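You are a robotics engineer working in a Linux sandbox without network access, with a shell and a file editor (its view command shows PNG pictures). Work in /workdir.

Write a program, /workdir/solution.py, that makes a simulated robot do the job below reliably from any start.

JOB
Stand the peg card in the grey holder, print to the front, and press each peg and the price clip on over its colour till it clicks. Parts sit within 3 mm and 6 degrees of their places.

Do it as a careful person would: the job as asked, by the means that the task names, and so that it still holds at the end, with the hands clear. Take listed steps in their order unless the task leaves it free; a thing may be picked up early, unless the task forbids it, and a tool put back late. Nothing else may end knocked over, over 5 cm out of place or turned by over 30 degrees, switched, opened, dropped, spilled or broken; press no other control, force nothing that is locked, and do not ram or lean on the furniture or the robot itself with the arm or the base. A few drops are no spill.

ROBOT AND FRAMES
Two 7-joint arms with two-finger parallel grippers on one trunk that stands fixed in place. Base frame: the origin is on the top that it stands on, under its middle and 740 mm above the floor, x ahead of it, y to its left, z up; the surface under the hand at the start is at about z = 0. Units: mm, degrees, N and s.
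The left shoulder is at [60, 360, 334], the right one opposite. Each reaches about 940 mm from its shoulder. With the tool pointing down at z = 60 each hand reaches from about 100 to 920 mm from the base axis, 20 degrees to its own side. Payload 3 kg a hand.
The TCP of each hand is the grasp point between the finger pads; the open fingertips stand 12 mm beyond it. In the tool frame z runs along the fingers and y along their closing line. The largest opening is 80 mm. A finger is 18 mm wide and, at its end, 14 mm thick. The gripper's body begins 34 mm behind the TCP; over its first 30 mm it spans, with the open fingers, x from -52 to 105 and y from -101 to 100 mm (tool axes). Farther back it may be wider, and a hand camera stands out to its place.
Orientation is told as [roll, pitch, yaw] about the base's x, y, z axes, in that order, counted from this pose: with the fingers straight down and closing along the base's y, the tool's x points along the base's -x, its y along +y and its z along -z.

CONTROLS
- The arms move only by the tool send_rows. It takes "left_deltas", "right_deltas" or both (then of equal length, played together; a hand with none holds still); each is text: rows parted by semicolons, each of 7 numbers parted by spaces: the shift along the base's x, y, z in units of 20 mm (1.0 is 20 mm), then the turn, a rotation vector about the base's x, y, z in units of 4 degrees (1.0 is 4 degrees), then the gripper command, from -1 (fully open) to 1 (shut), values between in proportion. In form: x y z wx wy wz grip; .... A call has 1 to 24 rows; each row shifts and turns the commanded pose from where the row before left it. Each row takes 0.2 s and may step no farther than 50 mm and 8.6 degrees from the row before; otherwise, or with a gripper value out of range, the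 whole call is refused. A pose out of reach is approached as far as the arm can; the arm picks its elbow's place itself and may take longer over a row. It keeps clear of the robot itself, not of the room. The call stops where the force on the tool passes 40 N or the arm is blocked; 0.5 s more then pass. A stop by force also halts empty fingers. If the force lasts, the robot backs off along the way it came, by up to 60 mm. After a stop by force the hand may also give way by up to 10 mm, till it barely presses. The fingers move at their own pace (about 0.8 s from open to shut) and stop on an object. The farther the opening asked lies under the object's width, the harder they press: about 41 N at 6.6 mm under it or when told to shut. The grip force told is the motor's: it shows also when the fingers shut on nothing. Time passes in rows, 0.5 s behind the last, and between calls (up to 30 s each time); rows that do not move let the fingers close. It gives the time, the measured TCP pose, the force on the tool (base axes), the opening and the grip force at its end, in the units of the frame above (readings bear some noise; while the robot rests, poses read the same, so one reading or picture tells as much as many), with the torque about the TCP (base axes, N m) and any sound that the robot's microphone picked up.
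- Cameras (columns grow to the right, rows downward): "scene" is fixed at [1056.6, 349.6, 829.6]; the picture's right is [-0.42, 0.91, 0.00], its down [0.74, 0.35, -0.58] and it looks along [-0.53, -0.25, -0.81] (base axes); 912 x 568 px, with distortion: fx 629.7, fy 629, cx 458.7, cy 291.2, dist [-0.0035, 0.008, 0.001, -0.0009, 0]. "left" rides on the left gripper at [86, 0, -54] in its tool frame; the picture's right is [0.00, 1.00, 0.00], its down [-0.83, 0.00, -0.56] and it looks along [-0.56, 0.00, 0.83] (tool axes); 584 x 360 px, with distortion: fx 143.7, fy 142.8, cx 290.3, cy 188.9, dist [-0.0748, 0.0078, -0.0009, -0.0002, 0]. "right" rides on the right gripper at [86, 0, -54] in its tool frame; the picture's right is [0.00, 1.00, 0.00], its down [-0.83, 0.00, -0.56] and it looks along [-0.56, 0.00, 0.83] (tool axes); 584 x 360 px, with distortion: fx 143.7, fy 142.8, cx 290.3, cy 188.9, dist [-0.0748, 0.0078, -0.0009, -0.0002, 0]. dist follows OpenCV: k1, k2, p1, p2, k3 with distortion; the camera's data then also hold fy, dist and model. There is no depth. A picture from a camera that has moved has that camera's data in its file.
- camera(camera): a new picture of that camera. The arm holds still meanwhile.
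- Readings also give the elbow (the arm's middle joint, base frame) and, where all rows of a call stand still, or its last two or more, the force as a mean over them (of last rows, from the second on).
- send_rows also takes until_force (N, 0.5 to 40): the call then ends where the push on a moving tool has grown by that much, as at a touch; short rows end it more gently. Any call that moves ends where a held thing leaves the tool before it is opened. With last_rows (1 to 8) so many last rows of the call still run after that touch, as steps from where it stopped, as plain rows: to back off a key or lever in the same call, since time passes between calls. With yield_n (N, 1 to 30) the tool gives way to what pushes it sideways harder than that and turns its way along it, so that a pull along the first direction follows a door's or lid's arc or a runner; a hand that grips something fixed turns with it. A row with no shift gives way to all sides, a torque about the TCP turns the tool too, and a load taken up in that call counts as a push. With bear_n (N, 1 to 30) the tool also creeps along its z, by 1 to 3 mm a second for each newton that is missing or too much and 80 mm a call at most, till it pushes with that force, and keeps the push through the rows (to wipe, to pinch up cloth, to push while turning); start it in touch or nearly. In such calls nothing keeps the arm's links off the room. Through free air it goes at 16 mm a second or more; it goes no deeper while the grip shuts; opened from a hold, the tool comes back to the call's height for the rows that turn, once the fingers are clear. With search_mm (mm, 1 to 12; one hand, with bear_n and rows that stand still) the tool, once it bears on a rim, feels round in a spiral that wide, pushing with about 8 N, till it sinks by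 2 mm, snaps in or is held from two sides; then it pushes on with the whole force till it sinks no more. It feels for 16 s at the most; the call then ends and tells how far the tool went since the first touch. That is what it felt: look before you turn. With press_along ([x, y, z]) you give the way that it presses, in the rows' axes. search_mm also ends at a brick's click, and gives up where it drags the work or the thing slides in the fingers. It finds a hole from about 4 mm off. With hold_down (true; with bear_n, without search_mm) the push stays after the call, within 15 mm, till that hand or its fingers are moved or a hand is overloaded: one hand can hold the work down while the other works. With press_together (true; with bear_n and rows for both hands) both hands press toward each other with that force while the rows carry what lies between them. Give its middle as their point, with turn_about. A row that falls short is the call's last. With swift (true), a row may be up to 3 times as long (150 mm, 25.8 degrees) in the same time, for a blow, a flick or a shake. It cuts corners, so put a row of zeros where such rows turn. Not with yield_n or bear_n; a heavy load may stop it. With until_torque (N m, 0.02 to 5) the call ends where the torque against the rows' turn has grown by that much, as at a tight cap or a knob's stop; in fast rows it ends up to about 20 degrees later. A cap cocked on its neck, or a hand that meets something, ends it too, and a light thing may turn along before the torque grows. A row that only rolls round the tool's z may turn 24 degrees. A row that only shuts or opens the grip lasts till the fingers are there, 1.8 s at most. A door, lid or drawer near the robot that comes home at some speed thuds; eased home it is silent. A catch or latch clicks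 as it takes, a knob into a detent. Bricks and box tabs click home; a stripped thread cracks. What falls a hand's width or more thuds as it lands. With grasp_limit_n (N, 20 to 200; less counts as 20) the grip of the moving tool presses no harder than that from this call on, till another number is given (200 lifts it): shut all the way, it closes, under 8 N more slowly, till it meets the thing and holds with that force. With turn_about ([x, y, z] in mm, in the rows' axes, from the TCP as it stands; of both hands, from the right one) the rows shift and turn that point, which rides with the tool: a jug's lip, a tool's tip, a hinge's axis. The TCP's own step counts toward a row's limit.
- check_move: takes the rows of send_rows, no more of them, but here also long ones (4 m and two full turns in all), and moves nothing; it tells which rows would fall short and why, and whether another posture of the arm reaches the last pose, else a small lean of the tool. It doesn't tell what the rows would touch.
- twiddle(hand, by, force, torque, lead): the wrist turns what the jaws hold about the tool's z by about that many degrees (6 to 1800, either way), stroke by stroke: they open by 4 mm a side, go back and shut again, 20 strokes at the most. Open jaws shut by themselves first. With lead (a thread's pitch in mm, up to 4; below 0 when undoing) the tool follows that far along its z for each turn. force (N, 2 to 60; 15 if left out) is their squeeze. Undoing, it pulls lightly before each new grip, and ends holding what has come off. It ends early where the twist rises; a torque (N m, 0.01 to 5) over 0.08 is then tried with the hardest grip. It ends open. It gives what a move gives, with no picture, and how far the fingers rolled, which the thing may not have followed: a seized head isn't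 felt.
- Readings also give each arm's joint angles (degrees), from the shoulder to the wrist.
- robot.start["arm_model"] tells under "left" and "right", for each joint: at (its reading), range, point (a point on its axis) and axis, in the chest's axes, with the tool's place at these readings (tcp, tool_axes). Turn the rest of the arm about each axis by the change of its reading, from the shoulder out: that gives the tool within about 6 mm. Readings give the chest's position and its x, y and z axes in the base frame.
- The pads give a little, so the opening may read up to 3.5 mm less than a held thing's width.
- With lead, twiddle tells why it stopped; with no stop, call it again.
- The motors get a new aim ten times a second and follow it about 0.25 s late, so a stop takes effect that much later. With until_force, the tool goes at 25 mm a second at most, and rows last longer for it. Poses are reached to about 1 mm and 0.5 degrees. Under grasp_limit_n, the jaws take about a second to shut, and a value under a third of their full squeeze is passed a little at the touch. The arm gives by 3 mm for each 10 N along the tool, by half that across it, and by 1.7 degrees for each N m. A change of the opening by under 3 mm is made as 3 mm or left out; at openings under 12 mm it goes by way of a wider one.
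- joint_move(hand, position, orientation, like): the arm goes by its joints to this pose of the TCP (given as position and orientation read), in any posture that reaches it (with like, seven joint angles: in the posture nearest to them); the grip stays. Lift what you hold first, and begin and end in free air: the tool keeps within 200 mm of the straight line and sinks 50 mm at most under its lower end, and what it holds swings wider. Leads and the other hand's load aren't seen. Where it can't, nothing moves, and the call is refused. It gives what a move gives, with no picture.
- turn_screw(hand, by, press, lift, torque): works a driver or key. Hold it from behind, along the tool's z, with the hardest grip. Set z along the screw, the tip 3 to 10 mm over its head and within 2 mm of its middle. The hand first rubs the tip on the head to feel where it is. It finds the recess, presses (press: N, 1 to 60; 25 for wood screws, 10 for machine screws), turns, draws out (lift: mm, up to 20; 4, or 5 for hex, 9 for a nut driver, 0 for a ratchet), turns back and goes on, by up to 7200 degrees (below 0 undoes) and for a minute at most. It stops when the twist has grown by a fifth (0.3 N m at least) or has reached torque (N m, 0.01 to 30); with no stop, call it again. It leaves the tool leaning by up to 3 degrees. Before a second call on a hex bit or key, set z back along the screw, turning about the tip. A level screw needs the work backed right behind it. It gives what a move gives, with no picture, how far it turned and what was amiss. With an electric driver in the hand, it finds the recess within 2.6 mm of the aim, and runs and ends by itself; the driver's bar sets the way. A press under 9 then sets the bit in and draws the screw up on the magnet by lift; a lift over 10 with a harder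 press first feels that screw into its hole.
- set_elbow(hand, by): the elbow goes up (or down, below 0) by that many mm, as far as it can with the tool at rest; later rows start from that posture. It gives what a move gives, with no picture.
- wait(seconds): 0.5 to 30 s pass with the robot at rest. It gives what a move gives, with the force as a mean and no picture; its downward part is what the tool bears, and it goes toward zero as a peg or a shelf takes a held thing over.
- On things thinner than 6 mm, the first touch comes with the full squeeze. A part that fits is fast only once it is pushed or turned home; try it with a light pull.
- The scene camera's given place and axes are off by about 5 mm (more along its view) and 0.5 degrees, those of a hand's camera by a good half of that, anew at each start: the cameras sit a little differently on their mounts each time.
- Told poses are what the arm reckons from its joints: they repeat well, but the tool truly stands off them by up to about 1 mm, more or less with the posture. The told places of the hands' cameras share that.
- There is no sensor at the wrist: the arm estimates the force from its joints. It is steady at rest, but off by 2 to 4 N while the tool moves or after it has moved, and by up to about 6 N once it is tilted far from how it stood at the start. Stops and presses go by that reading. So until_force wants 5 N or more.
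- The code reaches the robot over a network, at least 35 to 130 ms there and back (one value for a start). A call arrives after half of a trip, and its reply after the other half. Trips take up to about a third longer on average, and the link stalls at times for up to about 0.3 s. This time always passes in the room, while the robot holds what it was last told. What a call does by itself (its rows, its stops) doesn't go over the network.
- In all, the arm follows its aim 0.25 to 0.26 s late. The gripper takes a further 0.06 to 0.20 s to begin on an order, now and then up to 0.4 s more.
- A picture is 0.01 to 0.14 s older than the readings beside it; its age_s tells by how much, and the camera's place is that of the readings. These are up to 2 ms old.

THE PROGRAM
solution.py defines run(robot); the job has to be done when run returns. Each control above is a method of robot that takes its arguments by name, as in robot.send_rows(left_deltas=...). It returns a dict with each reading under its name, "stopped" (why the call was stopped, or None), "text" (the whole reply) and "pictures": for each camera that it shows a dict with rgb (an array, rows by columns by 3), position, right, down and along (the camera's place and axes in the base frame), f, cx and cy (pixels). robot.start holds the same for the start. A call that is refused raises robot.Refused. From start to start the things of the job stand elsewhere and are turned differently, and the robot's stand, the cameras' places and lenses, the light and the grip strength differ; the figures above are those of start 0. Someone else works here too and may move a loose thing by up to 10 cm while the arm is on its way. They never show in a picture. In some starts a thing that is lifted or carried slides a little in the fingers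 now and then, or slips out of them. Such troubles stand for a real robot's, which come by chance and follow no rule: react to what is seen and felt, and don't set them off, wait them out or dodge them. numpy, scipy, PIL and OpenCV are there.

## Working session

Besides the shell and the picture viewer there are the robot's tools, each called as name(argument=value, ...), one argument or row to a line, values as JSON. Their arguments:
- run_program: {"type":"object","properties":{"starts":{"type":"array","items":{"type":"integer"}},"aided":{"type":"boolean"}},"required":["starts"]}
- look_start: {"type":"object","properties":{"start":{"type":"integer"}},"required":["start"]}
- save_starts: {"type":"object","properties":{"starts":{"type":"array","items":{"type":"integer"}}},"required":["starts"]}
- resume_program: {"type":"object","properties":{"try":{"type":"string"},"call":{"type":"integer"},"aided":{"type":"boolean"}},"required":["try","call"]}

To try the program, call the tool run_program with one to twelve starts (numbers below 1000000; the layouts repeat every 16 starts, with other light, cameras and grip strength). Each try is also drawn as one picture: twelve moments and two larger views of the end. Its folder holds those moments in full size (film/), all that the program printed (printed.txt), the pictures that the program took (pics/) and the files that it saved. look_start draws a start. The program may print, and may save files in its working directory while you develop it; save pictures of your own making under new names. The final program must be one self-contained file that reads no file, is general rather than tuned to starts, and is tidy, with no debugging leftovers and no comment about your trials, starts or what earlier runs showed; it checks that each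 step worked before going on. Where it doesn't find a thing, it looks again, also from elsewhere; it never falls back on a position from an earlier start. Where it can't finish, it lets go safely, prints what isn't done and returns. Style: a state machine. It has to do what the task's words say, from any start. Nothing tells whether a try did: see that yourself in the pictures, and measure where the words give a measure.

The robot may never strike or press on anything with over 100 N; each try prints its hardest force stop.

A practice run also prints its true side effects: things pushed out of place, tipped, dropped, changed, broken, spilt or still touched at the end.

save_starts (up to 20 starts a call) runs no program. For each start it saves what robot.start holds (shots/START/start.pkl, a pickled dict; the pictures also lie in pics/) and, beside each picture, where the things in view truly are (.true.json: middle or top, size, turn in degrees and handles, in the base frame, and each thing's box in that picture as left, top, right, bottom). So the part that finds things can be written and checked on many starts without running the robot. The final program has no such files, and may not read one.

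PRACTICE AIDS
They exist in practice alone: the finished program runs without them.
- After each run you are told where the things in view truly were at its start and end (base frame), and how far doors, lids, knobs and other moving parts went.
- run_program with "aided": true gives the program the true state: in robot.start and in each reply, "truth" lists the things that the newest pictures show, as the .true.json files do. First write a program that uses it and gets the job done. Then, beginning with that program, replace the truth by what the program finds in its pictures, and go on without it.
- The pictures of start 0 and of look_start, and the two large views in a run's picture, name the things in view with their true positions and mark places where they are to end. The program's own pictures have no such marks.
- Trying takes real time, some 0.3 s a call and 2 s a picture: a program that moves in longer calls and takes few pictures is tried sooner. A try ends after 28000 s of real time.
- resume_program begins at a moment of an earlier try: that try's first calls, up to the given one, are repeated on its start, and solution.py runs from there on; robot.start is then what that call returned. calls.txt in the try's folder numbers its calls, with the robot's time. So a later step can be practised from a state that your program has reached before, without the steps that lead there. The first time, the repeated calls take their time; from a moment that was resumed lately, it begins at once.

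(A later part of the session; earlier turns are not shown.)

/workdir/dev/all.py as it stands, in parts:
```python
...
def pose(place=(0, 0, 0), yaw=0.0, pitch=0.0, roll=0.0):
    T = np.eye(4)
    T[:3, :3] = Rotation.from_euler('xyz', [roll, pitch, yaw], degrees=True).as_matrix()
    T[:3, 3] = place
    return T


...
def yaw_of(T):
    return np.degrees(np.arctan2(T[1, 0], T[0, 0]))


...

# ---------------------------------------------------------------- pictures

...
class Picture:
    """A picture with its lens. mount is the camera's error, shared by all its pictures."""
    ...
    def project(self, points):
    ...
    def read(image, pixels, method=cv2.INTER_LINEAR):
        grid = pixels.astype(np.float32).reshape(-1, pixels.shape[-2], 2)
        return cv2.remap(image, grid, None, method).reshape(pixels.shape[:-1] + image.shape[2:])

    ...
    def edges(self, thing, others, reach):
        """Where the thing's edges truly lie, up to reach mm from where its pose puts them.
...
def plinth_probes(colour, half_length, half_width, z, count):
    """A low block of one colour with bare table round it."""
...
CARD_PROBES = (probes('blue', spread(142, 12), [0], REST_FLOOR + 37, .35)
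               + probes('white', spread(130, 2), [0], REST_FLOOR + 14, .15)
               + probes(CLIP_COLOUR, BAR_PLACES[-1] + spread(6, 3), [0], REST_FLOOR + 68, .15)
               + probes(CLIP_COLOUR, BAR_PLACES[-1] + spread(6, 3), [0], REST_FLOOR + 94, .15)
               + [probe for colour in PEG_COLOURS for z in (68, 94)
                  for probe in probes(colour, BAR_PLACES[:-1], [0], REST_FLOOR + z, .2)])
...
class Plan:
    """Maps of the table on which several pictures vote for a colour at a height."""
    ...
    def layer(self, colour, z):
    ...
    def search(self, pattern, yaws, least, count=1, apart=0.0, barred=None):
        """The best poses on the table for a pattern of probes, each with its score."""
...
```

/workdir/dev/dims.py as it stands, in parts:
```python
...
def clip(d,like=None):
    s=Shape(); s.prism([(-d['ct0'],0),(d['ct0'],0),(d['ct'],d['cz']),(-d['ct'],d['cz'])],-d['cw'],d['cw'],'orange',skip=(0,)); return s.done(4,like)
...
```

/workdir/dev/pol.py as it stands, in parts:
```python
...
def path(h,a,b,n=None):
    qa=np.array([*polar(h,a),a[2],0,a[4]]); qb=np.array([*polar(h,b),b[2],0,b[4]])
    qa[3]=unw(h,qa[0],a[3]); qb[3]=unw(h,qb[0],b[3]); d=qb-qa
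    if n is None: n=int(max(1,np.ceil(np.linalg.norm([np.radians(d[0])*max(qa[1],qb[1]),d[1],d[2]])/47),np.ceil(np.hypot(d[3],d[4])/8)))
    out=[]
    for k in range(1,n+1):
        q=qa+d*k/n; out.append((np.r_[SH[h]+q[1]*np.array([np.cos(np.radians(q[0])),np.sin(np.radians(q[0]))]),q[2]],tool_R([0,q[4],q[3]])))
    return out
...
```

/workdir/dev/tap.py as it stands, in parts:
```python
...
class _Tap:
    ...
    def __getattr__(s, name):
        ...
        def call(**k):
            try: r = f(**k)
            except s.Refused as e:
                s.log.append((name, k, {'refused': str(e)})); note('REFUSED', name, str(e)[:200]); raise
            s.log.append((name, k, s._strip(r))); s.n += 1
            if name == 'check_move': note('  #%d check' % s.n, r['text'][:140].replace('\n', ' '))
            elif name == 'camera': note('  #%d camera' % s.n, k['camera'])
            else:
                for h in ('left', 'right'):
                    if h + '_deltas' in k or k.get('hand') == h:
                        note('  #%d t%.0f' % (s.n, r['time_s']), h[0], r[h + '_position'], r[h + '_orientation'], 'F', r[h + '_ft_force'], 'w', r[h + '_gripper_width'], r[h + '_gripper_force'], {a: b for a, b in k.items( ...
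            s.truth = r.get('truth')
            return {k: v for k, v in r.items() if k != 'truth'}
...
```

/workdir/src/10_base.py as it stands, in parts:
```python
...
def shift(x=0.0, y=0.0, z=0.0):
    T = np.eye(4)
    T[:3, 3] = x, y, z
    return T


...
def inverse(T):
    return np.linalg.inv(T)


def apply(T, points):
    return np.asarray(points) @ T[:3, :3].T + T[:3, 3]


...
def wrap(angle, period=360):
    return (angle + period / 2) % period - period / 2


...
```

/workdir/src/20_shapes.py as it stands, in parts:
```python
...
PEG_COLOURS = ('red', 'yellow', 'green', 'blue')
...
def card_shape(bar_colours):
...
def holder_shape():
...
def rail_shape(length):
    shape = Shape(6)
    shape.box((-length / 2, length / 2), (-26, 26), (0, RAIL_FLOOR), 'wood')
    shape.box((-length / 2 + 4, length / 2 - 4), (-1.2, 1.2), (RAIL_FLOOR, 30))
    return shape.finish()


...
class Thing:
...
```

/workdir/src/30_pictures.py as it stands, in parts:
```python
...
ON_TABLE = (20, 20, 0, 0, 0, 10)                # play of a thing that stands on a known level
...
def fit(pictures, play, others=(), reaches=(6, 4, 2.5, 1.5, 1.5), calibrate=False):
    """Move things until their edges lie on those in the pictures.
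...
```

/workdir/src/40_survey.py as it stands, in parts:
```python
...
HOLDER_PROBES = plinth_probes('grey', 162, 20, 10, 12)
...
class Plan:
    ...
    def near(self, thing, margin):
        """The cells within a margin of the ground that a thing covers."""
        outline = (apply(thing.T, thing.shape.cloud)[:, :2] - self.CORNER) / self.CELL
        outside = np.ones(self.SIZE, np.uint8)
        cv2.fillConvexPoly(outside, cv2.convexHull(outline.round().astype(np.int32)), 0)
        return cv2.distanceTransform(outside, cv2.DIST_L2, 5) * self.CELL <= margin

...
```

run_program(
  starts=[8,9,10,11,12,13,14,15],
  aided=true,
)

```text
start 8: the program ran to its end; ended at 28 s after 16 calls; force stops 0; side effects: none; picture: runs/008_start8/film.png
truly, at the start (base frame, mm): peg card middle [578.0, 8.0, 65.0], turned -1.0 degrees; red peg middle [331.0, -298.0, 46.0], turned -32.0 degrees; yellow peg middle [178.0, -203.0, 46.0], turned -32.0 degrees; green peg middle [675.0, -194.0, 46.0], turned -7.0 degrees; blue peg middle [603.0, -186.0, 46.0], turned -7.0 degrees; red peg middle [710.0, -198.0, 46.0], turned -7.0 degrees; yellow peg middle [270.0, -260.0, 46.0], turned -32.0 degrees; green peg middle [209.0, -222.0, 46.0], turned -32.0 degrees; blue peg middle [567.0, -181.0, 46.0], turned -7.0 degrees; red peg middle [639.0, -190.0, 46.0], turned -7.0 degrees; yellow peg middle [240.0, -241.0, 46.0], turned -32.0 degrees; green peg middle [746.0, -202.0, 46.0], turned -7.0 degrees; blue peg middle [301.0, -279.0, 46.0], turned -32.0 degrees; price clip middle [788.0, 6.0, 38.0], turned -28.0 degrees; leaflet middle [391.0, 170.0, 133.0], turned -5.0 degrees; card rest middle [578.0, 8.0, 14.0], turned -1.0 degrees
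truly, at the end (base frame, mm): peg card middle [578.0, 8.0, 65.0], turned -1.0 degrees; red peg middle [331.0, -298.0, 46.0], turned -32.0 degrees; yellow peg middle [178.0, -203.0, 46.0], turned -32.0 degrees; green peg middle [675.0, -194.0, 46.0], turned -7.0 degrees; blue peg middle [603.0, -186.0, 46.0], turned -7.0 degrees; red peg middle [710.0, -198.0, 46.0], turned -7.0 degrees; yellow peg middle [270.0, -260.0, 46.0], turned -32.0 degrees; green peg middle [209.0, -222.0, 46.0], turned -32.0 degrees; blue peg middle [567.0, -181.0, 46.0], turned -7.0 degrees; red peg middle [639.0, -190.0, 46.0], turned -7.0 degrees; yellow peg middle [240.0, -241.0, 46.0], turned -32.0 degrees; green peg middle [746.0, -202.0, 46.0], turned -7.0 degrees; blue peg middle [301.0, -279.0, 46.0], turned -32.0 degrees; price clip middle [788.0, 6.0, 38.0], turned -28.0 degrees; peg rail middle [255.0, -251.0, 15.0], turned -32.0 degrees; leaflet middle [391.0, 170.0, 133.0], turned -5.0 degrees

start 9: the program ran to its end; ended at 28 s after 16 calls; force stops 0; side effects: none; picture: runs/008_start9/film.png
truly, at the start (base frame, mm): peg card middle [445.0, 74.0, 65.0], turned 2.0 degrees; red peg middle [330.0, -204.0, 46.0], turned -15.0 degrees; yellow peg middle [156.0, -158.0, 46.0], turned -15.0 degrees; green peg middle [733.0, -148.0, 46.0], turned 12.0 degrees; blue peg middle [662.0, -163.0, 46.0], turned 12.0 degrees; red peg middle [768.0, -141.0, 46.0], turned 12.0 degrees; yellow peg middle [261.0, -185.0, 46.0], turned -15.0 degrees; green peg middle [191.0, -167.0, 46.0], turned -15.0 degrees; blue peg middle [627.0, -171.0, 46.0], turned 12.0 degrees; red peg middle [697.0, -156.0, 46.0], turned 12.0 degrees; yellow peg middle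 [226.0, -176.0, 46.0], turned -15.0 degrees; green peg middle [803.0, -133.0, 46.0], turned 12.0 degrees; blue peg middle [296.0, -194.0, 46.0], turned -15.0 degrees; price clip middle [704.0, 13.0, 38.0], turned -15.0 degrees; leaflet middle [536.0, 273.0, 133.0], turned -4.0 degrees; clip rail middle [704.0, 13.0, 15.0], turned -15.0 degrees
truly, at the end (base frame, mm): peg card middle [445.0, 74.0, 65.0], turned 2.0 degrees; red peg middle [330.0, -204.0, 46.0], turned -15.0 degrees; yellow peg middle [156.0, -158.0, 46.0], turned -15.0 degrees; green peg middle [733.0, -148.0, 46.0], turned 12.0 degrees; blue peg middle [662.0, -163.0, 46.0], turned 12.0 degrees; red peg middle [768.0, -141.0, 46.0], turned 12.0 degrees; yellow peg middle [261.0, -185.0, 46.0], turned -15.0 degrees; green peg middle [191.0, -167.0, 46.0], turned -15.0 degrees; blue peg middle [627.0, -171.0, 46.0], turned 12.0 degrees; red peg middle [697.0, -156.0, 46.0], turned 12.0 degrees; yellow peg middle [226.0, -176.0, 46.0], turned -15.0 degrees; green peg middle [803.0, -133.0, 46.0], turned 12.0 degrees; blue peg middle [296.0, -194.0, 46.0], turned -15.0 degrees; price clip middle [704.0, 13.0, 38.0], turned -15.0 degrees; peg rail middle [243.0, -181.0, 15.0], turned -15.0 degrees; card rest middle [445.0, 74.0, 14.0], turned 2.0 degrees

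start 10: the program ran to its end; ended at 27 s after 16 calls; force stops 0; side effects: none; picture: runs/008_start10/film.png
truly, at the start (base frame, mm): peg card middle [391.0, 23.0, 65.0], turned -5.0 degrees; red peg middle [361.0, -151.0, 46.0], turned 5.0 degrees; yellow peg middle [182.0, -168.0, 46.0], turned 5.0 degrees; green peg middle [807.0, -155.0, 46.0], turned -11.0 degrees; blue peg middle [737.0, -141.0, 46.0], turned -11.0 degrees; red peg middle [843.0, -161.0, 46.0], turned -11.0 degrees; yellow peg middle [290.0, -158.0, 46.0], turned 5.0 degrees; green peg middle [218.0, -165.0, 46.0], turned 5.0 degrees; blue peg middle [701.0, -134.0, 46.0], turned -11.0 degrees; red peg middle [772.0, -148.0, 46.0], turned -11.0 degrees; yellow peg middle [254.0, -161.0, 46.0], turned 5.0 degrees; green peg middle [878.0, -168.0, 46.0], turned -11.0 degrees; blue peg middle [326.0, -155.0, 46.0], turned 5.0 degrees; price clip middle [667.0, 46.0, 38.0], turned 34.0 degrees; clip rail middle [667.0, 46.0, 15.0], turned 34.0 degrees; leaflet middle [434.0, 249.0, 133.0], turned 4.0 degrees
truly, at the end (base frame, mm): peg card middle [391.0, 23.0, 65.0], turned -5.0 degrees; red peg middle [361.0, -151.0, 46.0], turned 5.0 degrees; yellow peg middle [182.0, -168.0, 46.0], turned 5.0 degrees; green peg middle [807.0, -155.0, 46.0], turned -11.0 degrees; blue peg middle [737.0, -141.0, 46.0], turned -11.0 degrees; red peg middle [843.0, -161.0, 46.0], turned -11.0 degrees; yellow peg middle [290.0, -158.0, 46.0], turned 5.0 degrees; green peg middle [218.0, -165.0, 46.0], turned 5.0 degrees; blue peg middle [701.0, -134.0, 46.0], turned -11.0 degrees; red peg middle [772.0, -148.0, 46.0], turned -11.0 degrees; yellow peg middle [254.0, -161.0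, 46.0], turned 5.0 degrees; green peg middle [878.0, -168.0, 46.0], turned -11.0 degrees; blue peg middle [326.0, -155.0, 46.0], turned 5.0 degrees; price clip middle [667.0, 46.0, 38.0], turned 34.0 degrees; peg rail middle [272.0, -160.0, 15.0], turned 5.0 degrees; card rest middle [391.0, 23.0, 14.0], turned -5.0 degrees

start 11: the program ran to its end; ended at 27 s after 16 calls; force stops 0; side effects: none; picture: runs/008_start11/film.png
truly, at the start (base frame, mm): peg card middle [531.0, 67.0, 65.0], turned -18.0 degrees; red peg middle [429.0, -166.0, 46.0], turned -17.0 degrees; yellow peg middle [257.0, -114.0, 46.0], turned -17.0 degrees; green peg middle [709.0, -179.0, 46.0], turned -9.0 degrees; blue peg middle [638.0, -168.0, 46.0], turned -9.0 degrees; red peg middle [744.0, -184.0, 46.0], turned -9.0 degrees; yellow peg middle [360.0, -145.0, 46.0], turned -17.0 degrees; green peg middle [291.0, -125.0, 46.0], turned -17.0 degrees; blue peg middle [602.0, -163.0, 46.0], turned -9.0 degrees; red peg middle [673.0, -174.0, 46.0], turned -9.0 degrees; yellow peg middle [326.0, -135.0, 46.0], turned -17.0 degrees; green peg middle [780.0, -190.0, 46.0], turned -9.0 degrees; blue peg middle [395.0, -156.0, 46.0], turned -17.0 degrees; price clip middle [741.0, -49.0, 38.0], turned 18.0 degrees; peg rail middle [343.0, -140.0, 15.0], turned -17.0 degrees; leaflet middle [615.0, 289.0, 133.0], turned -2.0 degrees
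truly, at the end (base frame, mm): peg card middle [531.0, 67.0, 65.0], turned -18.0 degrees; red peg middle [429.0, -166.0, 46.0], turned -17.0 degrees; yellow peg middle [257.0, -114.0, 46.0], turned -17.0 degrees; green peg middle [709.0, -179.0, 46.0], turned -9.0 degrees; blue peg middle [638.0, -168.0, 46.0], turned -9.0 degrees; red peg middle [744.0, -184.0, 46.0], turned -9.0 degrees; yellow peg middle [360.0, -145.0, 46.0], turned -17.0 degrees; green peg middle [291.0, -125.0, 46.0], turned -17.0 degrees; blue peg middle [602.0, -163.0, 46.0], turned -9.0 degrees; red peg middle [673.0, -174.0, 46.0], turned -9.0 degrees; yellow peg middle [326.0, -135.0, 46.0], turned -17.0 degrees; green peg middle [780.0, -190.0, 46.0], turned -9.0 degrees; blue peg middle [395.0, -156.0, 46.0], turned -17.0 degrees; price clip middle [741.0, -49.0, 38.0], turned 18.0 degrees; peg rail middle [343.0, -140.0, 15.0], turned -17.0 degrees; card rest middle [531.0, 67.0, 14.0], turned -18.0 degrees

start 12: the program ran to its end; ended at 29 s after 16 calls; force stops 0; side effects: none; picture: runs/008_start12/film.png
truly, at the start (base frame, mm): peg card middle [446.0, 35.0, 65.0], turned -5.0 degrees; red peg middle [333.0, -142.0, 46.0], turned 19.0 degrees; yellow peg middle [162.0, -200.0, 46.0], turned 19.0 degrees; green peg middle [691.0, -198.0, 46.0], turned -31.0 degrees; blue peg middle [629.0, -162.0, 46.0], turned -31.0 degrees; red peg middle [722.0, -217.0, 46.0], turned -31.0 degrees; yellow peg middle [265.0, -165.0, 46.0], turned 19.0 degrees; green peg middle [196.0, -188.0, 46.0], turned 19.0 degrees; blue peg middle [598.0, -144.0, 46.0], turned -31.0 degrees; red peg middle [660.0, -180.0, 46.0], turned -31.0 degrees; yellow peg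 middle [230.0, -177.0, 46.0], turned 19.0 degrees; green peg middle [753.0, -235.0, 46.0], turned -31.0 degrees; blue peg middle [299.0, -154.0, 46.0], turned 19.0 degrees; price clip middle [679.0, -57.0, 38.0], turned 15.0 degrees; card rest middle [446.0, 35.0, 14.0], turned -5.0 degrees; clip rail middle [679.0, -57.0, 15.0], turned 15.0 degrees
truly, at the end (base frame, mm): peg card middle [446.0, 35.0, 65.0], turned -5.0 degrees; red peg middle [333.0, -142.0, 46.0], turned 19.0 degrees; yellow peg middle [162.0, -200.0, 46.0], turned 19.0 degrees; green peg middle [691.0, -198.0, 46.0], turned -31.0 degrees; blue peg middle [629.0, -162.0, 46.0], turned -31.0 degrees; red peg middle [722.0, -217.0, 46.0], turned -31.0 degrees; yellow peg middle [265.0, -165.0, 46.0], turned 19.0 degrees; green peg middle [196.0, -188.0, 46.0], turned 19.0 degrees; blue peg middle [598.0, -144.0, 46.0], turned -31.0 degrees; red peg middle [660.0, -180.0, 46.0], turned -31.0 degrees; yellow peg middle [230.0, -177.0, 46.0], turned 19.0 degrees; green peg middle [753.0, -235.0, 46.0], turned -31.0 degrees; blue peg middle [299.0, -154.0, 46.0], turned 19.0 degrees; price clip middle [679.0, -57.0, 38.0], turned 15.0 degrees; peg rail middle [247.0, -171.0, 15.0], turned 19.0 degrees; card rest middle [446.0, 35.0, 14.0], turned -5.0 degrees

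start 13: the program ran to its end; ended at 28 s after 16 calls; force stops 0; side effects: none; picture: runs/008_start13/film.png
truly, at the start (base frame, mm): peg card middle [496.0, 48.0, 65.0], turned -4.0 degrees; red peg middle [459.0, -199.0, 46.0], turned 36.0 degrees; yellow peg middle [313.0, -305.0, 46.0], turned 36.0 degrees; green peg middle [812.0, -163.0, 46.0], turned 27.0 degrees; blue peg middle [748.0, -195.0, 46.0], turned 27.0 degrees; red peg middle [845.0, -147.0, 46.0], turned 27.0 degrees; yellow peg middle [401.0, -241.0, 46.0], turned 36.0 degrees; green peg middle [342.0, -284.0, 46.0], turned 36.0 degrees; blue peg middle [716.0, -212.0, 46.0], turned 27.0 degrees; red peg middle [780.0, -179.0, 46.0], turned 27.0 degrees; yellow peg middle [371.0, -262.0, 46.0], turned 36.0 degrees; green peg middle [877.0, -130.0, 46.0], turned 27.0 degrees; blue peg middle [430.0, -220.0, 46.0], turned 36.0 degrees; price clip middle [767.0, 30.0, 38.0], turned -15.0 degrees; leaflet middle [531.0, 279.0, 133.0], turned -19.0 degrees; card rest middle [496.0, 48.0, 14.0], turned -4.0 degrees
truly, at the end (base frame, mm): peg card middle [496.0, 48.0, 65.0], turned -4.0 degrees; red peg middle [459.0, -199.0, 46.0], turned 36.0 degrees; yellow peg middle [313.0, -305.0, 46.0], turned 36.0 degrees; green peg middle [812.0, -163.0, 46.0], turned 27.0 degrees; blue peg middle [748.0, -195.0, 46.0], turned 27.0 degrees; red peg middle [845.0, -147.0, 46.0], turned 27.0 degrees; yellow peg middle [401.0, -241.0, 46.0], turned 36.0 degrees; green peg middle [342.0, -284.0, 46.0], turned 36.0 degrees; blue peg middle [716.0, -212.0, 46.0], turned 27.0 degrees; red peg middle [780.0, -179.0, 46.0], turned 27.0 degrees; yellow peg middle [371.0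, -262.0, 46.0], turned 36.0 degrees; green peg middle [877.0, -130.0, 46.0], turned 27.0 degrees; blue peg middle [430.0, -220.0, 46.0], turned 36.0 degrees; price clip middle [767.0, 30.0, 38.0], turned -15.0 degrees; peg rail middle [386.0, -252.0, 15.0], turned 36.0 degrees; card rest middle [496.0, 48.0, 14.0], turned -4.0 degrees

start 14: the program ran to its end; ended at 28 s after 16 calls; force stops 0; side effects: none; picture: runs/008_start14/film.png
truly, at the start (base frame, mm): peg card middle [600.0, -18.0, 65.0], turned -176.0 degrees; red peg middle [619.0, 160.0, 46.0], turned -151.0 degrees; yellow peg middle [777.0, 246.0, 46.0], turned -151.0 degrees; green peg middle [240.0, 236.0, 46.0], turned 142.0 degrees; blue peg middle [297.0, 192.0, 46.0], turned 142.0 degrees; red peg middle [211.0, 258.0, 46.0], turned 142.0 degrees; yellow peg middle [682.0, 194.0, 46.0], turned -151.0 degrees; green peg middle [746.0, 229.0, 46.0], turned -151.0 degrees; blue peg middle [325.0, 170.0, 46.0], turned 142.0 degrees; red peg middle [268.0, 214.0, 46.0], turned 142.0 degrees; yellow peg middle [714.0, 212.0, 46.0], turned -151.0 degrees; green peg middle [183.0, 280.0, 46.0], turned 142.0 degrees; blue peg middle [651.0, 177.0, 46.0], turned -151.0 degrees; price clip middle [229.0, 78.0, 38.0], turned 171.0 degrees; card rest middle [600.0, -18.0, 14.0], turned -176.0 degrees; leaflet middle [373.0, -209.0, 133.0], turned 173.0 degrees
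truly, at the end (base frame, mm): peg card middle [600.0, -18.0, 65.0], turned -176.0 degrees; red peg middle [619.0, 160.0, 46.0], turned -151.0 degrees; yellow peg middle [777.0, 246.0, 46.0], turned -151.0 degrees; green peg middle [240.0, 236.0, 46.0], turned 142.0 degrees; blue peg middle [297.0, 192.0, 46.0], turned 142.0 degrees; red peg middle [211.0, 258.0, 46.0], turned 142.0 degrees; yellow peg middle [682.0, 194.0, 46.0], turned -151.0 degrees; green peg middle [746.0, 229.0, 46.0], turned -151.0 degrees; blue peg middle [325.0, 170.0, 46.0], turned 142.0 degrees; red peg middle [268.0, 214.0, 46.0], turned 142.0 degrees; yellow peg middle [714.0, 212.0, 46.0], turned -151.0 degrees; green peg middle [183.0, 280.0, 46.0], turned 142.0 degrees; blue peg middle [651.0, 177.0, 46.0], turned -151.0 degrees; price clip middle [229.0, 78.0, 38.0], turned 171.0 degrees; peg rail middle [254.0, 225.0, 15.0], turned 142.0 degrees; clip rail middle [229.0, 78.0, 15.0], turned 171.0 degrees

start 15: the program ran to its end; ended at 28 s after 16 calls; force stops 0; side effects: none; picture: runs/008_start15/film.png
truly, at the start (base frame, mm): peg card middle [443.0, 58.0, 65.0], turned -20.0 degrees; red peg middle [384.0, -172.0, 46.0], turned 13.0 degrees; yellow peg middle [208.0, -213.0, 46.0], turned 13.0 degrees; green peg middle [709.0, -185.0, 46.0], turned 12.0 degrees; blue peg middle [639.0, -200.0, 46.0], turned 12.0 degrees; red peg middle [744.0, -177.0, 46.0], turned 12.0 degrees; yellow peg middle [313.0, -188.0, 46.0], turned 13.0 degrees; green peg middle [243.0, -205.0, 46.0], turned 13.0 degrees; blue peg middle [604.0, -208.0, 46.0], turned 12.0 degrees; red peg middle [674.0, -193.0, 46.0], turned 12.0 degrees; yellow peg middle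 [278.0, -197.0, 46.0], turned 13.0 degrees; green peg middle [780.0, -170.0, 46.0], turned 12.0 degrees; blue peg middle [349.0, -180.0, 46.0], turned 13.0 degrees; price clip middle [788.0, 43.0, 38.0], turned 27.0 degrees; card rest middle [443.0, 58.0, 14.0], turned -20.0 degrees; clip rail middle [788.0, 43.0, 15.0], turned 27.0 degrees
truly, at the end (base frame, mm): peg card middle [443.0, 58.0, 65.0], turned -20.0 degrees; red peg middle [384.0, -172.0, 46.0], turned 13.0 degrees; yellow peg middle [208.0, -213.0, 46.0], turned 13.0 degrees; green peg middle [709.0, -185.0, 46.0], turned 12.0 degrees; blue peg middle [639.0, -200.0, 46.0], turned 12.0 degrees; red peg middle [744.0, -177.0, 46.0], turned 12.0 degrees; yellow peg middle [313.0, -188.0, 46.0], turned 13.0 degrees; green peg middle [243.0, -205.0, 46.0], turned 13.0 degrees; blue peg middle [604.0, -208.0, 46.0], turned 12.0 degrees; red peg middle [674.0, -193.0, 46.0], turned 12.0 degrees; yellow peg middle [278.0, -197.0, 46.0], turned 13.0 degrees; green peg middle [780.0, -170.0, 46.0], turned 12.0 degrees; blue peg middle [349.0, -180.0, 46.0], turned 13.0 degrees; price clip middle [788.0, 43.0, 38.0], turned 27.0 degrees; peg rail middle [296.0, -192.0, 15.0], turned 13.0 degrees; card rest middle [443.0, 58.0, 14.0], turned -20.0 degrees
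```

```bash
cd /workdir && cat > dev/lib.py <<'E'
import glob,pickle,sys,time,os,json
_src=''.join(open(f).read() for f in sorted(glob.glob('/workdir/src/[1-9]*.py')))
open('/workdir/dev/all.py','w').write(_src)
def note(*a):
    if os.environ.get('V'): print(*a)
exec(compile(_src,'/workdir/dev/all.py','exec'))
np.set_printoptions(suppress=True,precision=2,linewidth=200)
def calls(run):
    if not os.path.isdir(run): run='/workdir/runs/'+run
    L=pickle.load(open(run+'/calls.pkl','rb'))
    for n,k,r in L:
        for p in (r.get('pictures') or {}).values(): p['rgb']=cv2.imdecode(np.frombuffer(p['rgb'],np.uint8),1)
    return L
def pictures(L,start=False):
    M={}; out=[]; R={}
    for i,(n,k,r) in enumerate(L):
        R.update(r)
        if n=='start' and not start: continue
        for c,p in (r.get('pictures') or {}).items():
            m=M.setdefault(c,np.zeros(6))
            P=Picture(p,m) if c=='scene' else Picture(p,m,pose(R[c+'_position'],*R[c+'_orientation'][::-1]),R[c+'_gripper_width'])
            P.cam=c; P.call=i; P.truth=r.get('truth'); out.append(P)
    return out
def truths(L):
    T={}
    for n,k,r in L:
        for t in r.get('truth') or []: T[(t['name'],tuple(t['centre']))]=t
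    return list(T.values())
def survey_run(s): return '/workdir/runs/%03d_start%d'%(7+s//8,s)
def overlay(P,things,k=2,crop=None,others=None,reach=2):
    im=cv2.resize(np.ascontiguousarray(P.rgb[...,::-1]).clip(0,255).astype(np.uint8),None,fx=k,fy=k,interpolation=cv2.INTER_CUBIC)
    for t in things:
        f=P.edges(t,others or things,reach)
        if f is None: continue
        for p,o,w in zip(P.project(f[0]),f[2],f[4]):
            cv2.circle(im,tuple(np.round(((p+.5)*k-.5)*16).astype(int).tolist()),16,(255,0,255) if abs(o)<1 and w>0 else (0,0,0),-1,cv2.LINE_AA,4)
    if crop is not None: im=im[crop[1]*k:crop[3]*k,crop[0]*k:crop[2]*k]
    return im
def tile(ims,cols,out='/workdir/dev/c1.png'):
    H=max(i.shape[0] for i in ims); W=max(i.shape[1] for i in ims)
    ims=[cv2.copyMakeBorder(i,0,H-i.shape[0],0,W-i.shape[1],0) for i in ims]
    while len(ims)%cols: ims.append(np.zeros_like(ims[0]))
    cv2.imwrite(out,np.vstack([np.hstack(ims[i:i+cols]) for i in range(0,len(ims),cols)]))
E
cd dev && cat > t.py <<'E'
from lib import *
ims=[]
for s in range(16):
    L=calls(survey_run(s)); tr=truths(L); P=Plan(pictures(L,True)[:3])
    y=P.cells[...,1]; on=(np.abs(y)<400)&(P.cells[...,0]>100)&(P.cells[...,0]<900)
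    w=P.layer('wood',12)*on
    cr=P.search(CARD_PROBES,range(0,360,4),.05,1,100)
    rails=P.search(plinth_probes('wood',110,26,12,8),range(-90,90,4),.05,2,120)
    print(s,len(tr),'wood y %.0f'%((w**2*y).sum()/(w**2).sum()),[(round(yaw_of(T)),round(sc,2)) for T,sc in cr],[(T[:2,3].round().tolist(),round(sc,2)) for T,sc in rails], max([np.abs(r.get('right_ft_force',[0])).max() for n,k,r in L]))
    if s in(2,14): ims+=[overlay(p,[],1) for p in pictures(L)[:4]]
tile([ims[i] for i in (0,4,1,5,2,6,3,7)],2)
E
python t.py; cat ../runs/007_start2/notes.txt
```

```text
0 19 wood y 76 [(172, 0.48)] [([774.0, 198.0], 0.6), ([654.0, 177.0], 0.45)] 2.5
1 19 wood y -50 [(4, 0.46)] [([717.0, -183.0], 0.46), ([255.0, -165.0], 0.42)] 1.2
2 19 wood y -140 [(0, 0.55)] [([255.0, -303.0], 0.61), ([600.0, -201.0], 0.61)] 1.7
3 19 wood y -98 [(12, 0.51)] [([402.0, -201.0], 0.71), ([759.0, -192.0], 0.66)] 2.7
4 19 wood y -59 [(4, 0.55)] [([756.0, -192.0], 0.71), ([588.0, 51.0], 0.56)] 1.5
5 19 wood y -116 [(4, 0.6)] [([297.0, -225.0], 0.77), ([693.0, -252.0], 0.67)] 2.7
6 19 wood y -75 [(0, 0.47)] [([333.0, -261.0], 0.76), ([699.0, -138.0], 0.68)] 2.2
7 19 wood y -90 [(0, 0.56)] [([678.0, -195.0], 0.65), ([603.0, 36.0], 0.46)] 2.8
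8 19 wood y -108 [(0, 0.56)] [([660.0, -192.0], 0.61), ([252.0, -255.0], 0.57)] 3.4
9 19 wood y -50 [(4, 0.65)] [([243.0, -177.0], 0.72), ([708.0, -150.0], 0.66)] 1.9
10 19 wood y -50 [(-8, 0.47)] [([786.0, -150.0], 0.7), ([267.0, -153.0], 0.6)] 3.3
11 19 wood y -68 [(-20, 0.38)] [([339.0, -144.0], 0.69), ([687.0, -180.0], 0.68)] 2.0
12 19 wood y -71 [(-4, 0.53)] [([678.0, -186.0], 0.67), ([435.0, 36.0], 0.47)] 2.8
13 19 wood y -83 [(-4, 0.6)] [([384.0, -249.0], 0.6), ([789.0, -168.0], 0.57)] 2.3
14 19 wood y 102 [(-176, 0.57)] [([702.0, 201.0], 0.62), ([258.0, 225.0], 0.45)] 1.2
15 19 wood y -61 [(4, 0.5)] [([687.0, -189.0], 0.59), ([285.0, -195.0], 0.46)] 1.6
  #1 t4 l [420.0, 339.4, 449.8] [0.0, 0.0, 0.0] F [0.8, -0.2, -0.4] w 80.1 0.1   
  #2 t6 r [279.3, -150.0, 309.7] [-0.3, -0.1, 0.0] F [0.5, 0.3, -1.7] w 80.1 0.1   
  #3 camera right
  #4 t9 r [399.7, -190.4, 309.7] [0.4, -0.2, 90.2] F [-1.1, 0.7, -0.6] w 80.1 0.1   
  #5 camera right
  #6 t11 r [620.6, -149.5, 310.5] [0.0, 0.3, 90.0] F [-0.3, 1.4, 0.0] w 80.1 0.1   
  #7 camera right
  #8 t14 r [730.3, -130.1, 310.6] [-0.1, -0.1, -179.8] F [-0.3, 1.1, 0.2] w 80.1 0.0   
  #9 camera right
  #10 camera scene
  #11 t17 r [680.0, -250.1, 250.5] [0.0, 0.0, 89.4] F [-1.5, 0.4, -0.5] w 80.1 0.0   
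  #12 camera right
  #13 t24 r [500.0, -60.4, 250.7] [0.3, 0.2, -89.8] F [0.1, -0.7, -0.9] w 80.1 0.0   
  #14 camera right
  #15 t28 r [329.3, -169.2, 250.2] [-0.3, -0.2, 45.3] F [-0.3, 0.1, -0.4] w 80.1 0.1   
  #16 camera right
```

View /workdir/dev/c1.png

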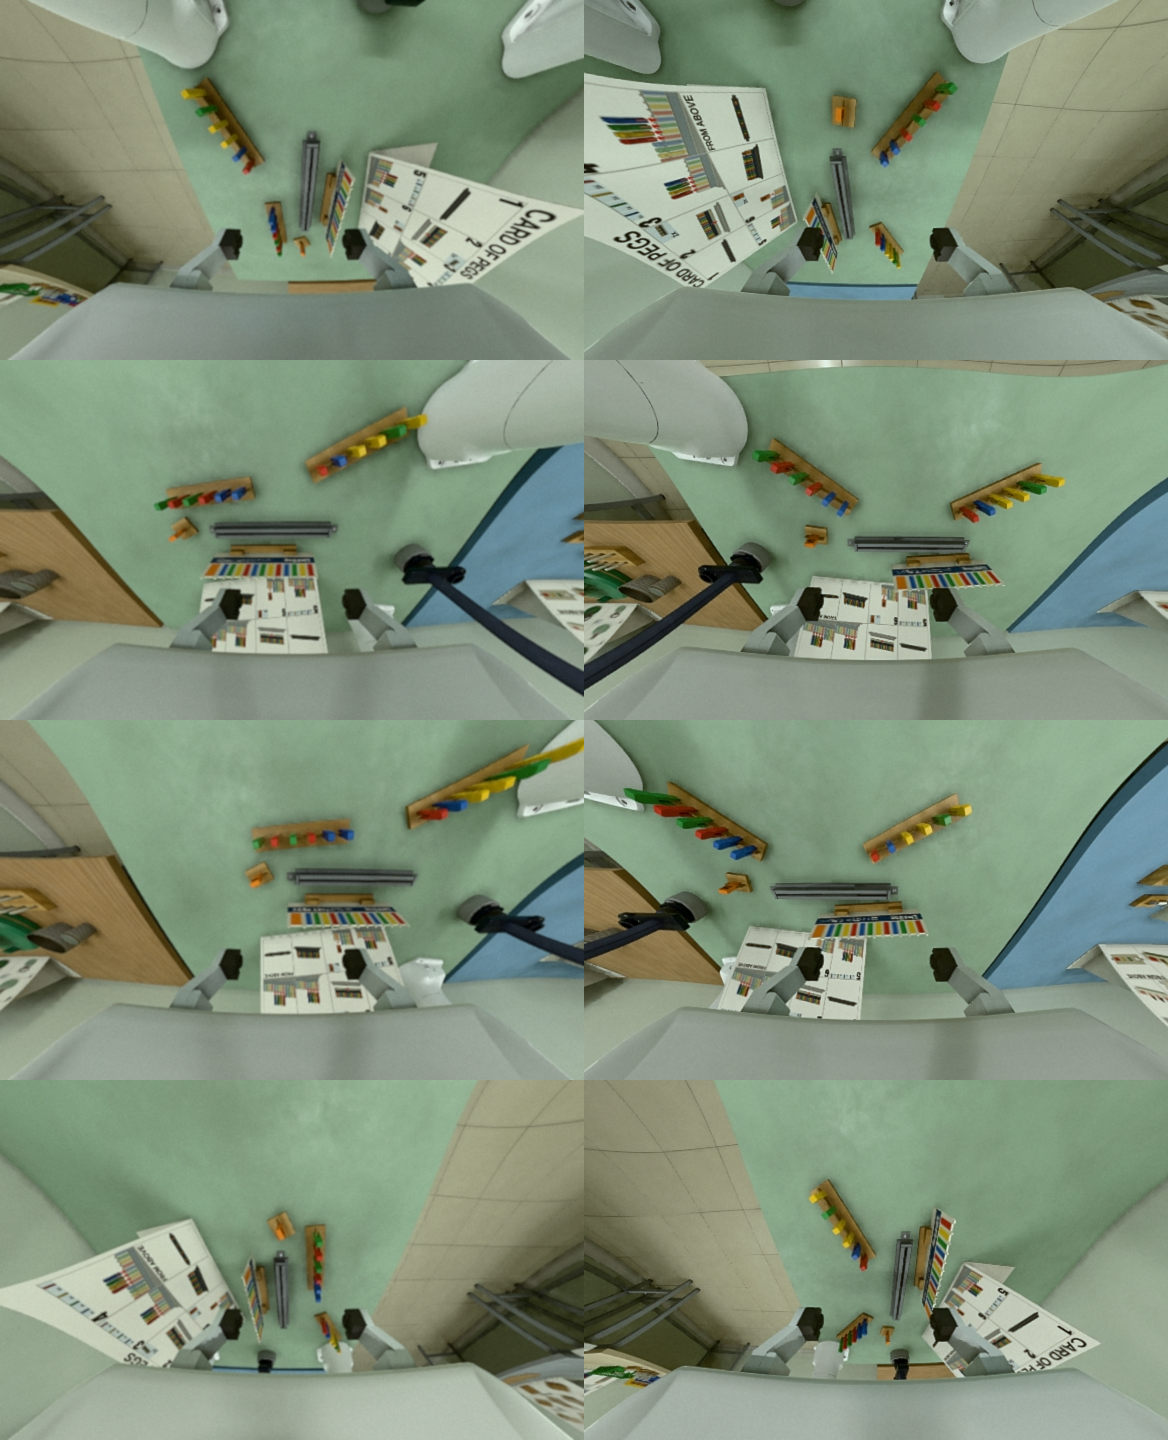

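```bash
cd /workdir/dev && cat > t.py <<'E'
from lib import *
import sys
WIDE=(20,14,10,6,4,3,2.5,2.5)
def err(t,tr,name,per=180):
    c=min([q for q in tr if q['name']==name],key=lambda q:np.hypot(*(t.T[:2,3]-q['centre'][:2])))
    d=apply(inverse(pose(c['centre'],c['yaw'])),t.T[:3,3]); return np.r_[d[:2],wrap(yaw_of(t.T)-c['yaw'],per)].round(1)
for s in range(16):
    L=calls(survey_run(s)); tr=truths(L); pics=pictures(L)[:4]; t0=time.time(); P=Plan(pics)
    (Th,sh),=P.search(HOLDER_PROBES,range(-90,90,3),.1)
    (Tc,sc),=P.search(CARD_PROBES,range(0,360,3),.1)
    holder=Thing('holder',holder_shape(),Th); card=Thing('card',card_shape(PEG_COLOURS*3+('orange',)),Tc@shift(z=10))
    rr=P.search(plinth_probes('wood',110,26,12,8),range(-90,90,3),.1,3,120,P.near(card,20))
    rails=[Thing('rail',rail_shape(220),T) for T,_ in rr[:2]]
    t1=time.time()
    sup=fit(pics,{t:ON_TABLE for t in [holder,card]+rails},reaches=WIDE,calibrate=True)
    print(s,'%.1f %.1f'%(t1-t0,time.time()-t1),np.r_[sh,sc,[q[1] for q in rr]],np.array(list(sup.values())),'H',np.r_[holder.T[:2,3],yaw_of(holder.T)].round(1),'C',err(card,tr,'peg card'),*[err(r,tr,'peg rail') for r in rails],pics[0].mount.round(1))
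    if s==2: tile([overlay(p,[holder,card]+rails,3,(130,60,450,260)) for p in pics],2)
E
python t.py
```

```text
0 1.5 0.3 [0.69 0.71 0.7  0.68 0.48] [0.99 0.95 0.91 0.85] H [499.2  50.1  -0. ] C [ 0.4 -0.3 -0.4] [ 1.8  0.  -0.1] [-0.5 -1.   0.1] [-2.5 -1.4  2.3  0.1 -0.1 -0. ]
1 1.5 0.3 [0.55 0.83 0.66 0.59 0.45] [0.99 0.94 0.89 0.8 ] H [500.8 -49.2  -0.1] C [1.3 0.2 0. ] [-0.3  0.7 -0.4] [ 0.2  0.4 -0.3] [ 0.3  0.7  0.1  0.2 -0.   0.3]
2 1.5 0.4 [0.71 0.32 0.6  0.56 0.45] [0.99 0.84 0.91 0.82] H [449.5 -99.5   0.2] C [-0.5 -0.4  0.3] [0.7 0.1 0.5] [-1.  -0.2  0.5] [-2.1  1.2 -8.7  0.3 -0.3 -0. ]
3 1.5 0.3 [0.72 0.6  0.68 0.67 0.45] [0.99 0.95 0.9  0.93] H [550.1 -99.4  -0. ] C [ 0.8  0.5 -0. ] [-0.1  0.6 -0. ] [0.1 0.1 0.3] [ 0.8 -2.3  1.5  0.4 -0.4  0.2]
4 1.4 0.3 [0.79 0.84 0.75 0.68 0.48] [0.99 0.93 0.87 0.87] H [499.3 -50.1   0. ] C [-0.6 -0.7  0.4] [-0.6 -0.3 -0.4] [-1.2 -0.4 -0.4] [ 0.1  0.2  0.7  0.  -0.1 -0.3]
5 1.7 0.3 [0.62 0.89 0.73 0.7  0.47] [0.99 0.94 0.85 0.9 ] H [500.9 -49.8  -0.2] C [ 1.2 -0.2 -0.5] [ 0.6 -1.  -0.4] [-0.6  0.6 -0.6] [-0.  -0.6 -0.1  0.2 -0.1 -0. ]
6 1.5 0.3 [0.61 0.68 0.7  0.61 0.48] [0.99 0.9  0.88 0.85] H [500.6 -49.9   0. ] C [ 0.9  0.3 -0.2] [ 0.2 -0.7 -0.2] [ 0.7 -0.  -0.3] [-1.7  0.5  3.2 -0.1  0.   0.3]
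7 1.5 0.3 [0.58 0.74 0.74 0.61 0.47] [0.94 0.92 0.91 0.8 ] H [501.6 -50.1   0.1] C [ 0.3 -0.3 -0.2] [ 0.4 -0.1  0.4] [-1.  0.  0.] [-1.1 -0.5  0.   0.3  0.  -0.1]
8 1.5 0.3 [0.74 0.52 0.73 0.61 0.46] [0.98 0.89 0.88 0.85] H [ 500.3 -100.4    0. ] C [ 0.5 -0.3 -0.4] [ 0.2 -0.3  0.4] [-0.2 -0.6  0.2] [ 0.2  1.6 -0.2  0.1  0.2  0.2]
9 1.8 0.3 [0.69 0.81 0.78 0.7  0.52] [1.   0.95 0.89 0.91] H [401.  -49.2  -0.2] C [ 1.8  0.2 -0.5] [ 0.8 -0.7 -0.2] [0.2 1.7 0. ] [-2.5  1.7  4.5  0.1 -0.1 -0.1]
10 1.5 0.4 [0.68 0.49 0.73 0.64 0.48] [0.97 0.85 0.88 0.82] H [499.5 -49.6  -0.1] C [ 0.   0.6 -0.2] [-1.4  0.9  0.3] [ 0.7 -0.1  0. ] [-1.   1.5  2.6  0.2 -0.   0. ]
11 1.6 0.4 [0.75 0.72 0.68 0.67 0.47] [0.99 0.94 0.88 0.87] H [499.7 -49.7  -0. ] C [-0.2  0.6 -0.4] [-0.4 -0.1  0.3] [-0.6 -0.2  0.2] [-0.   2.5  0.  -0.1  0.   0.3]
12 1.8 0.4 [0.68 0.66 0.63 0.62 0.62] [1.   0.93 0.8  0.81] H [400.5 -49.7  -0.1] C [ 0.9  0.6 -0.4] [ 0.5  0.7 -0.5] [1.1 0.2 0.4] [-2.8 -0.9 -5.2  0.3 -0.1  0.1]
13 1.7 0.5 [0.73 0.47 0.63 0.62 0.44] [0.99 0.93 0.89 0.81] H [549.5 -50.3   0.1] C [-1.6 -0.2  0.5] [0.8 0.8 0. ] [-1.1 -0.5 -0. ] [-3.8  1.4 -4.7 -0.3 -0.1 -0.2]
14 2.2 0.5 [0.54 0.58 0.54 0.5  0.44] [0.99 0.89 0.8  0.79] H [499.9  50.6  -0.1] C [-0.2 -0.6  0. ] [-0.9 -0.3 -0.6] [ 1.  -0.6  0.1] [-1.   1.5 -1.8  0.  -0.3 -0.2]
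15 2.2 0.4 [0.67 0.68 0.77 0.69 0.49] [0.99 0.94 0.91 0.84] H [499.9 -50.   -0. ] C [-0.  -1.   0.1] [-0.1 -0.5  0.2] [-0.5 -0.3 -0.1] [ 3.2  0.5  2.6  0.1 -0.1  0. ]
```

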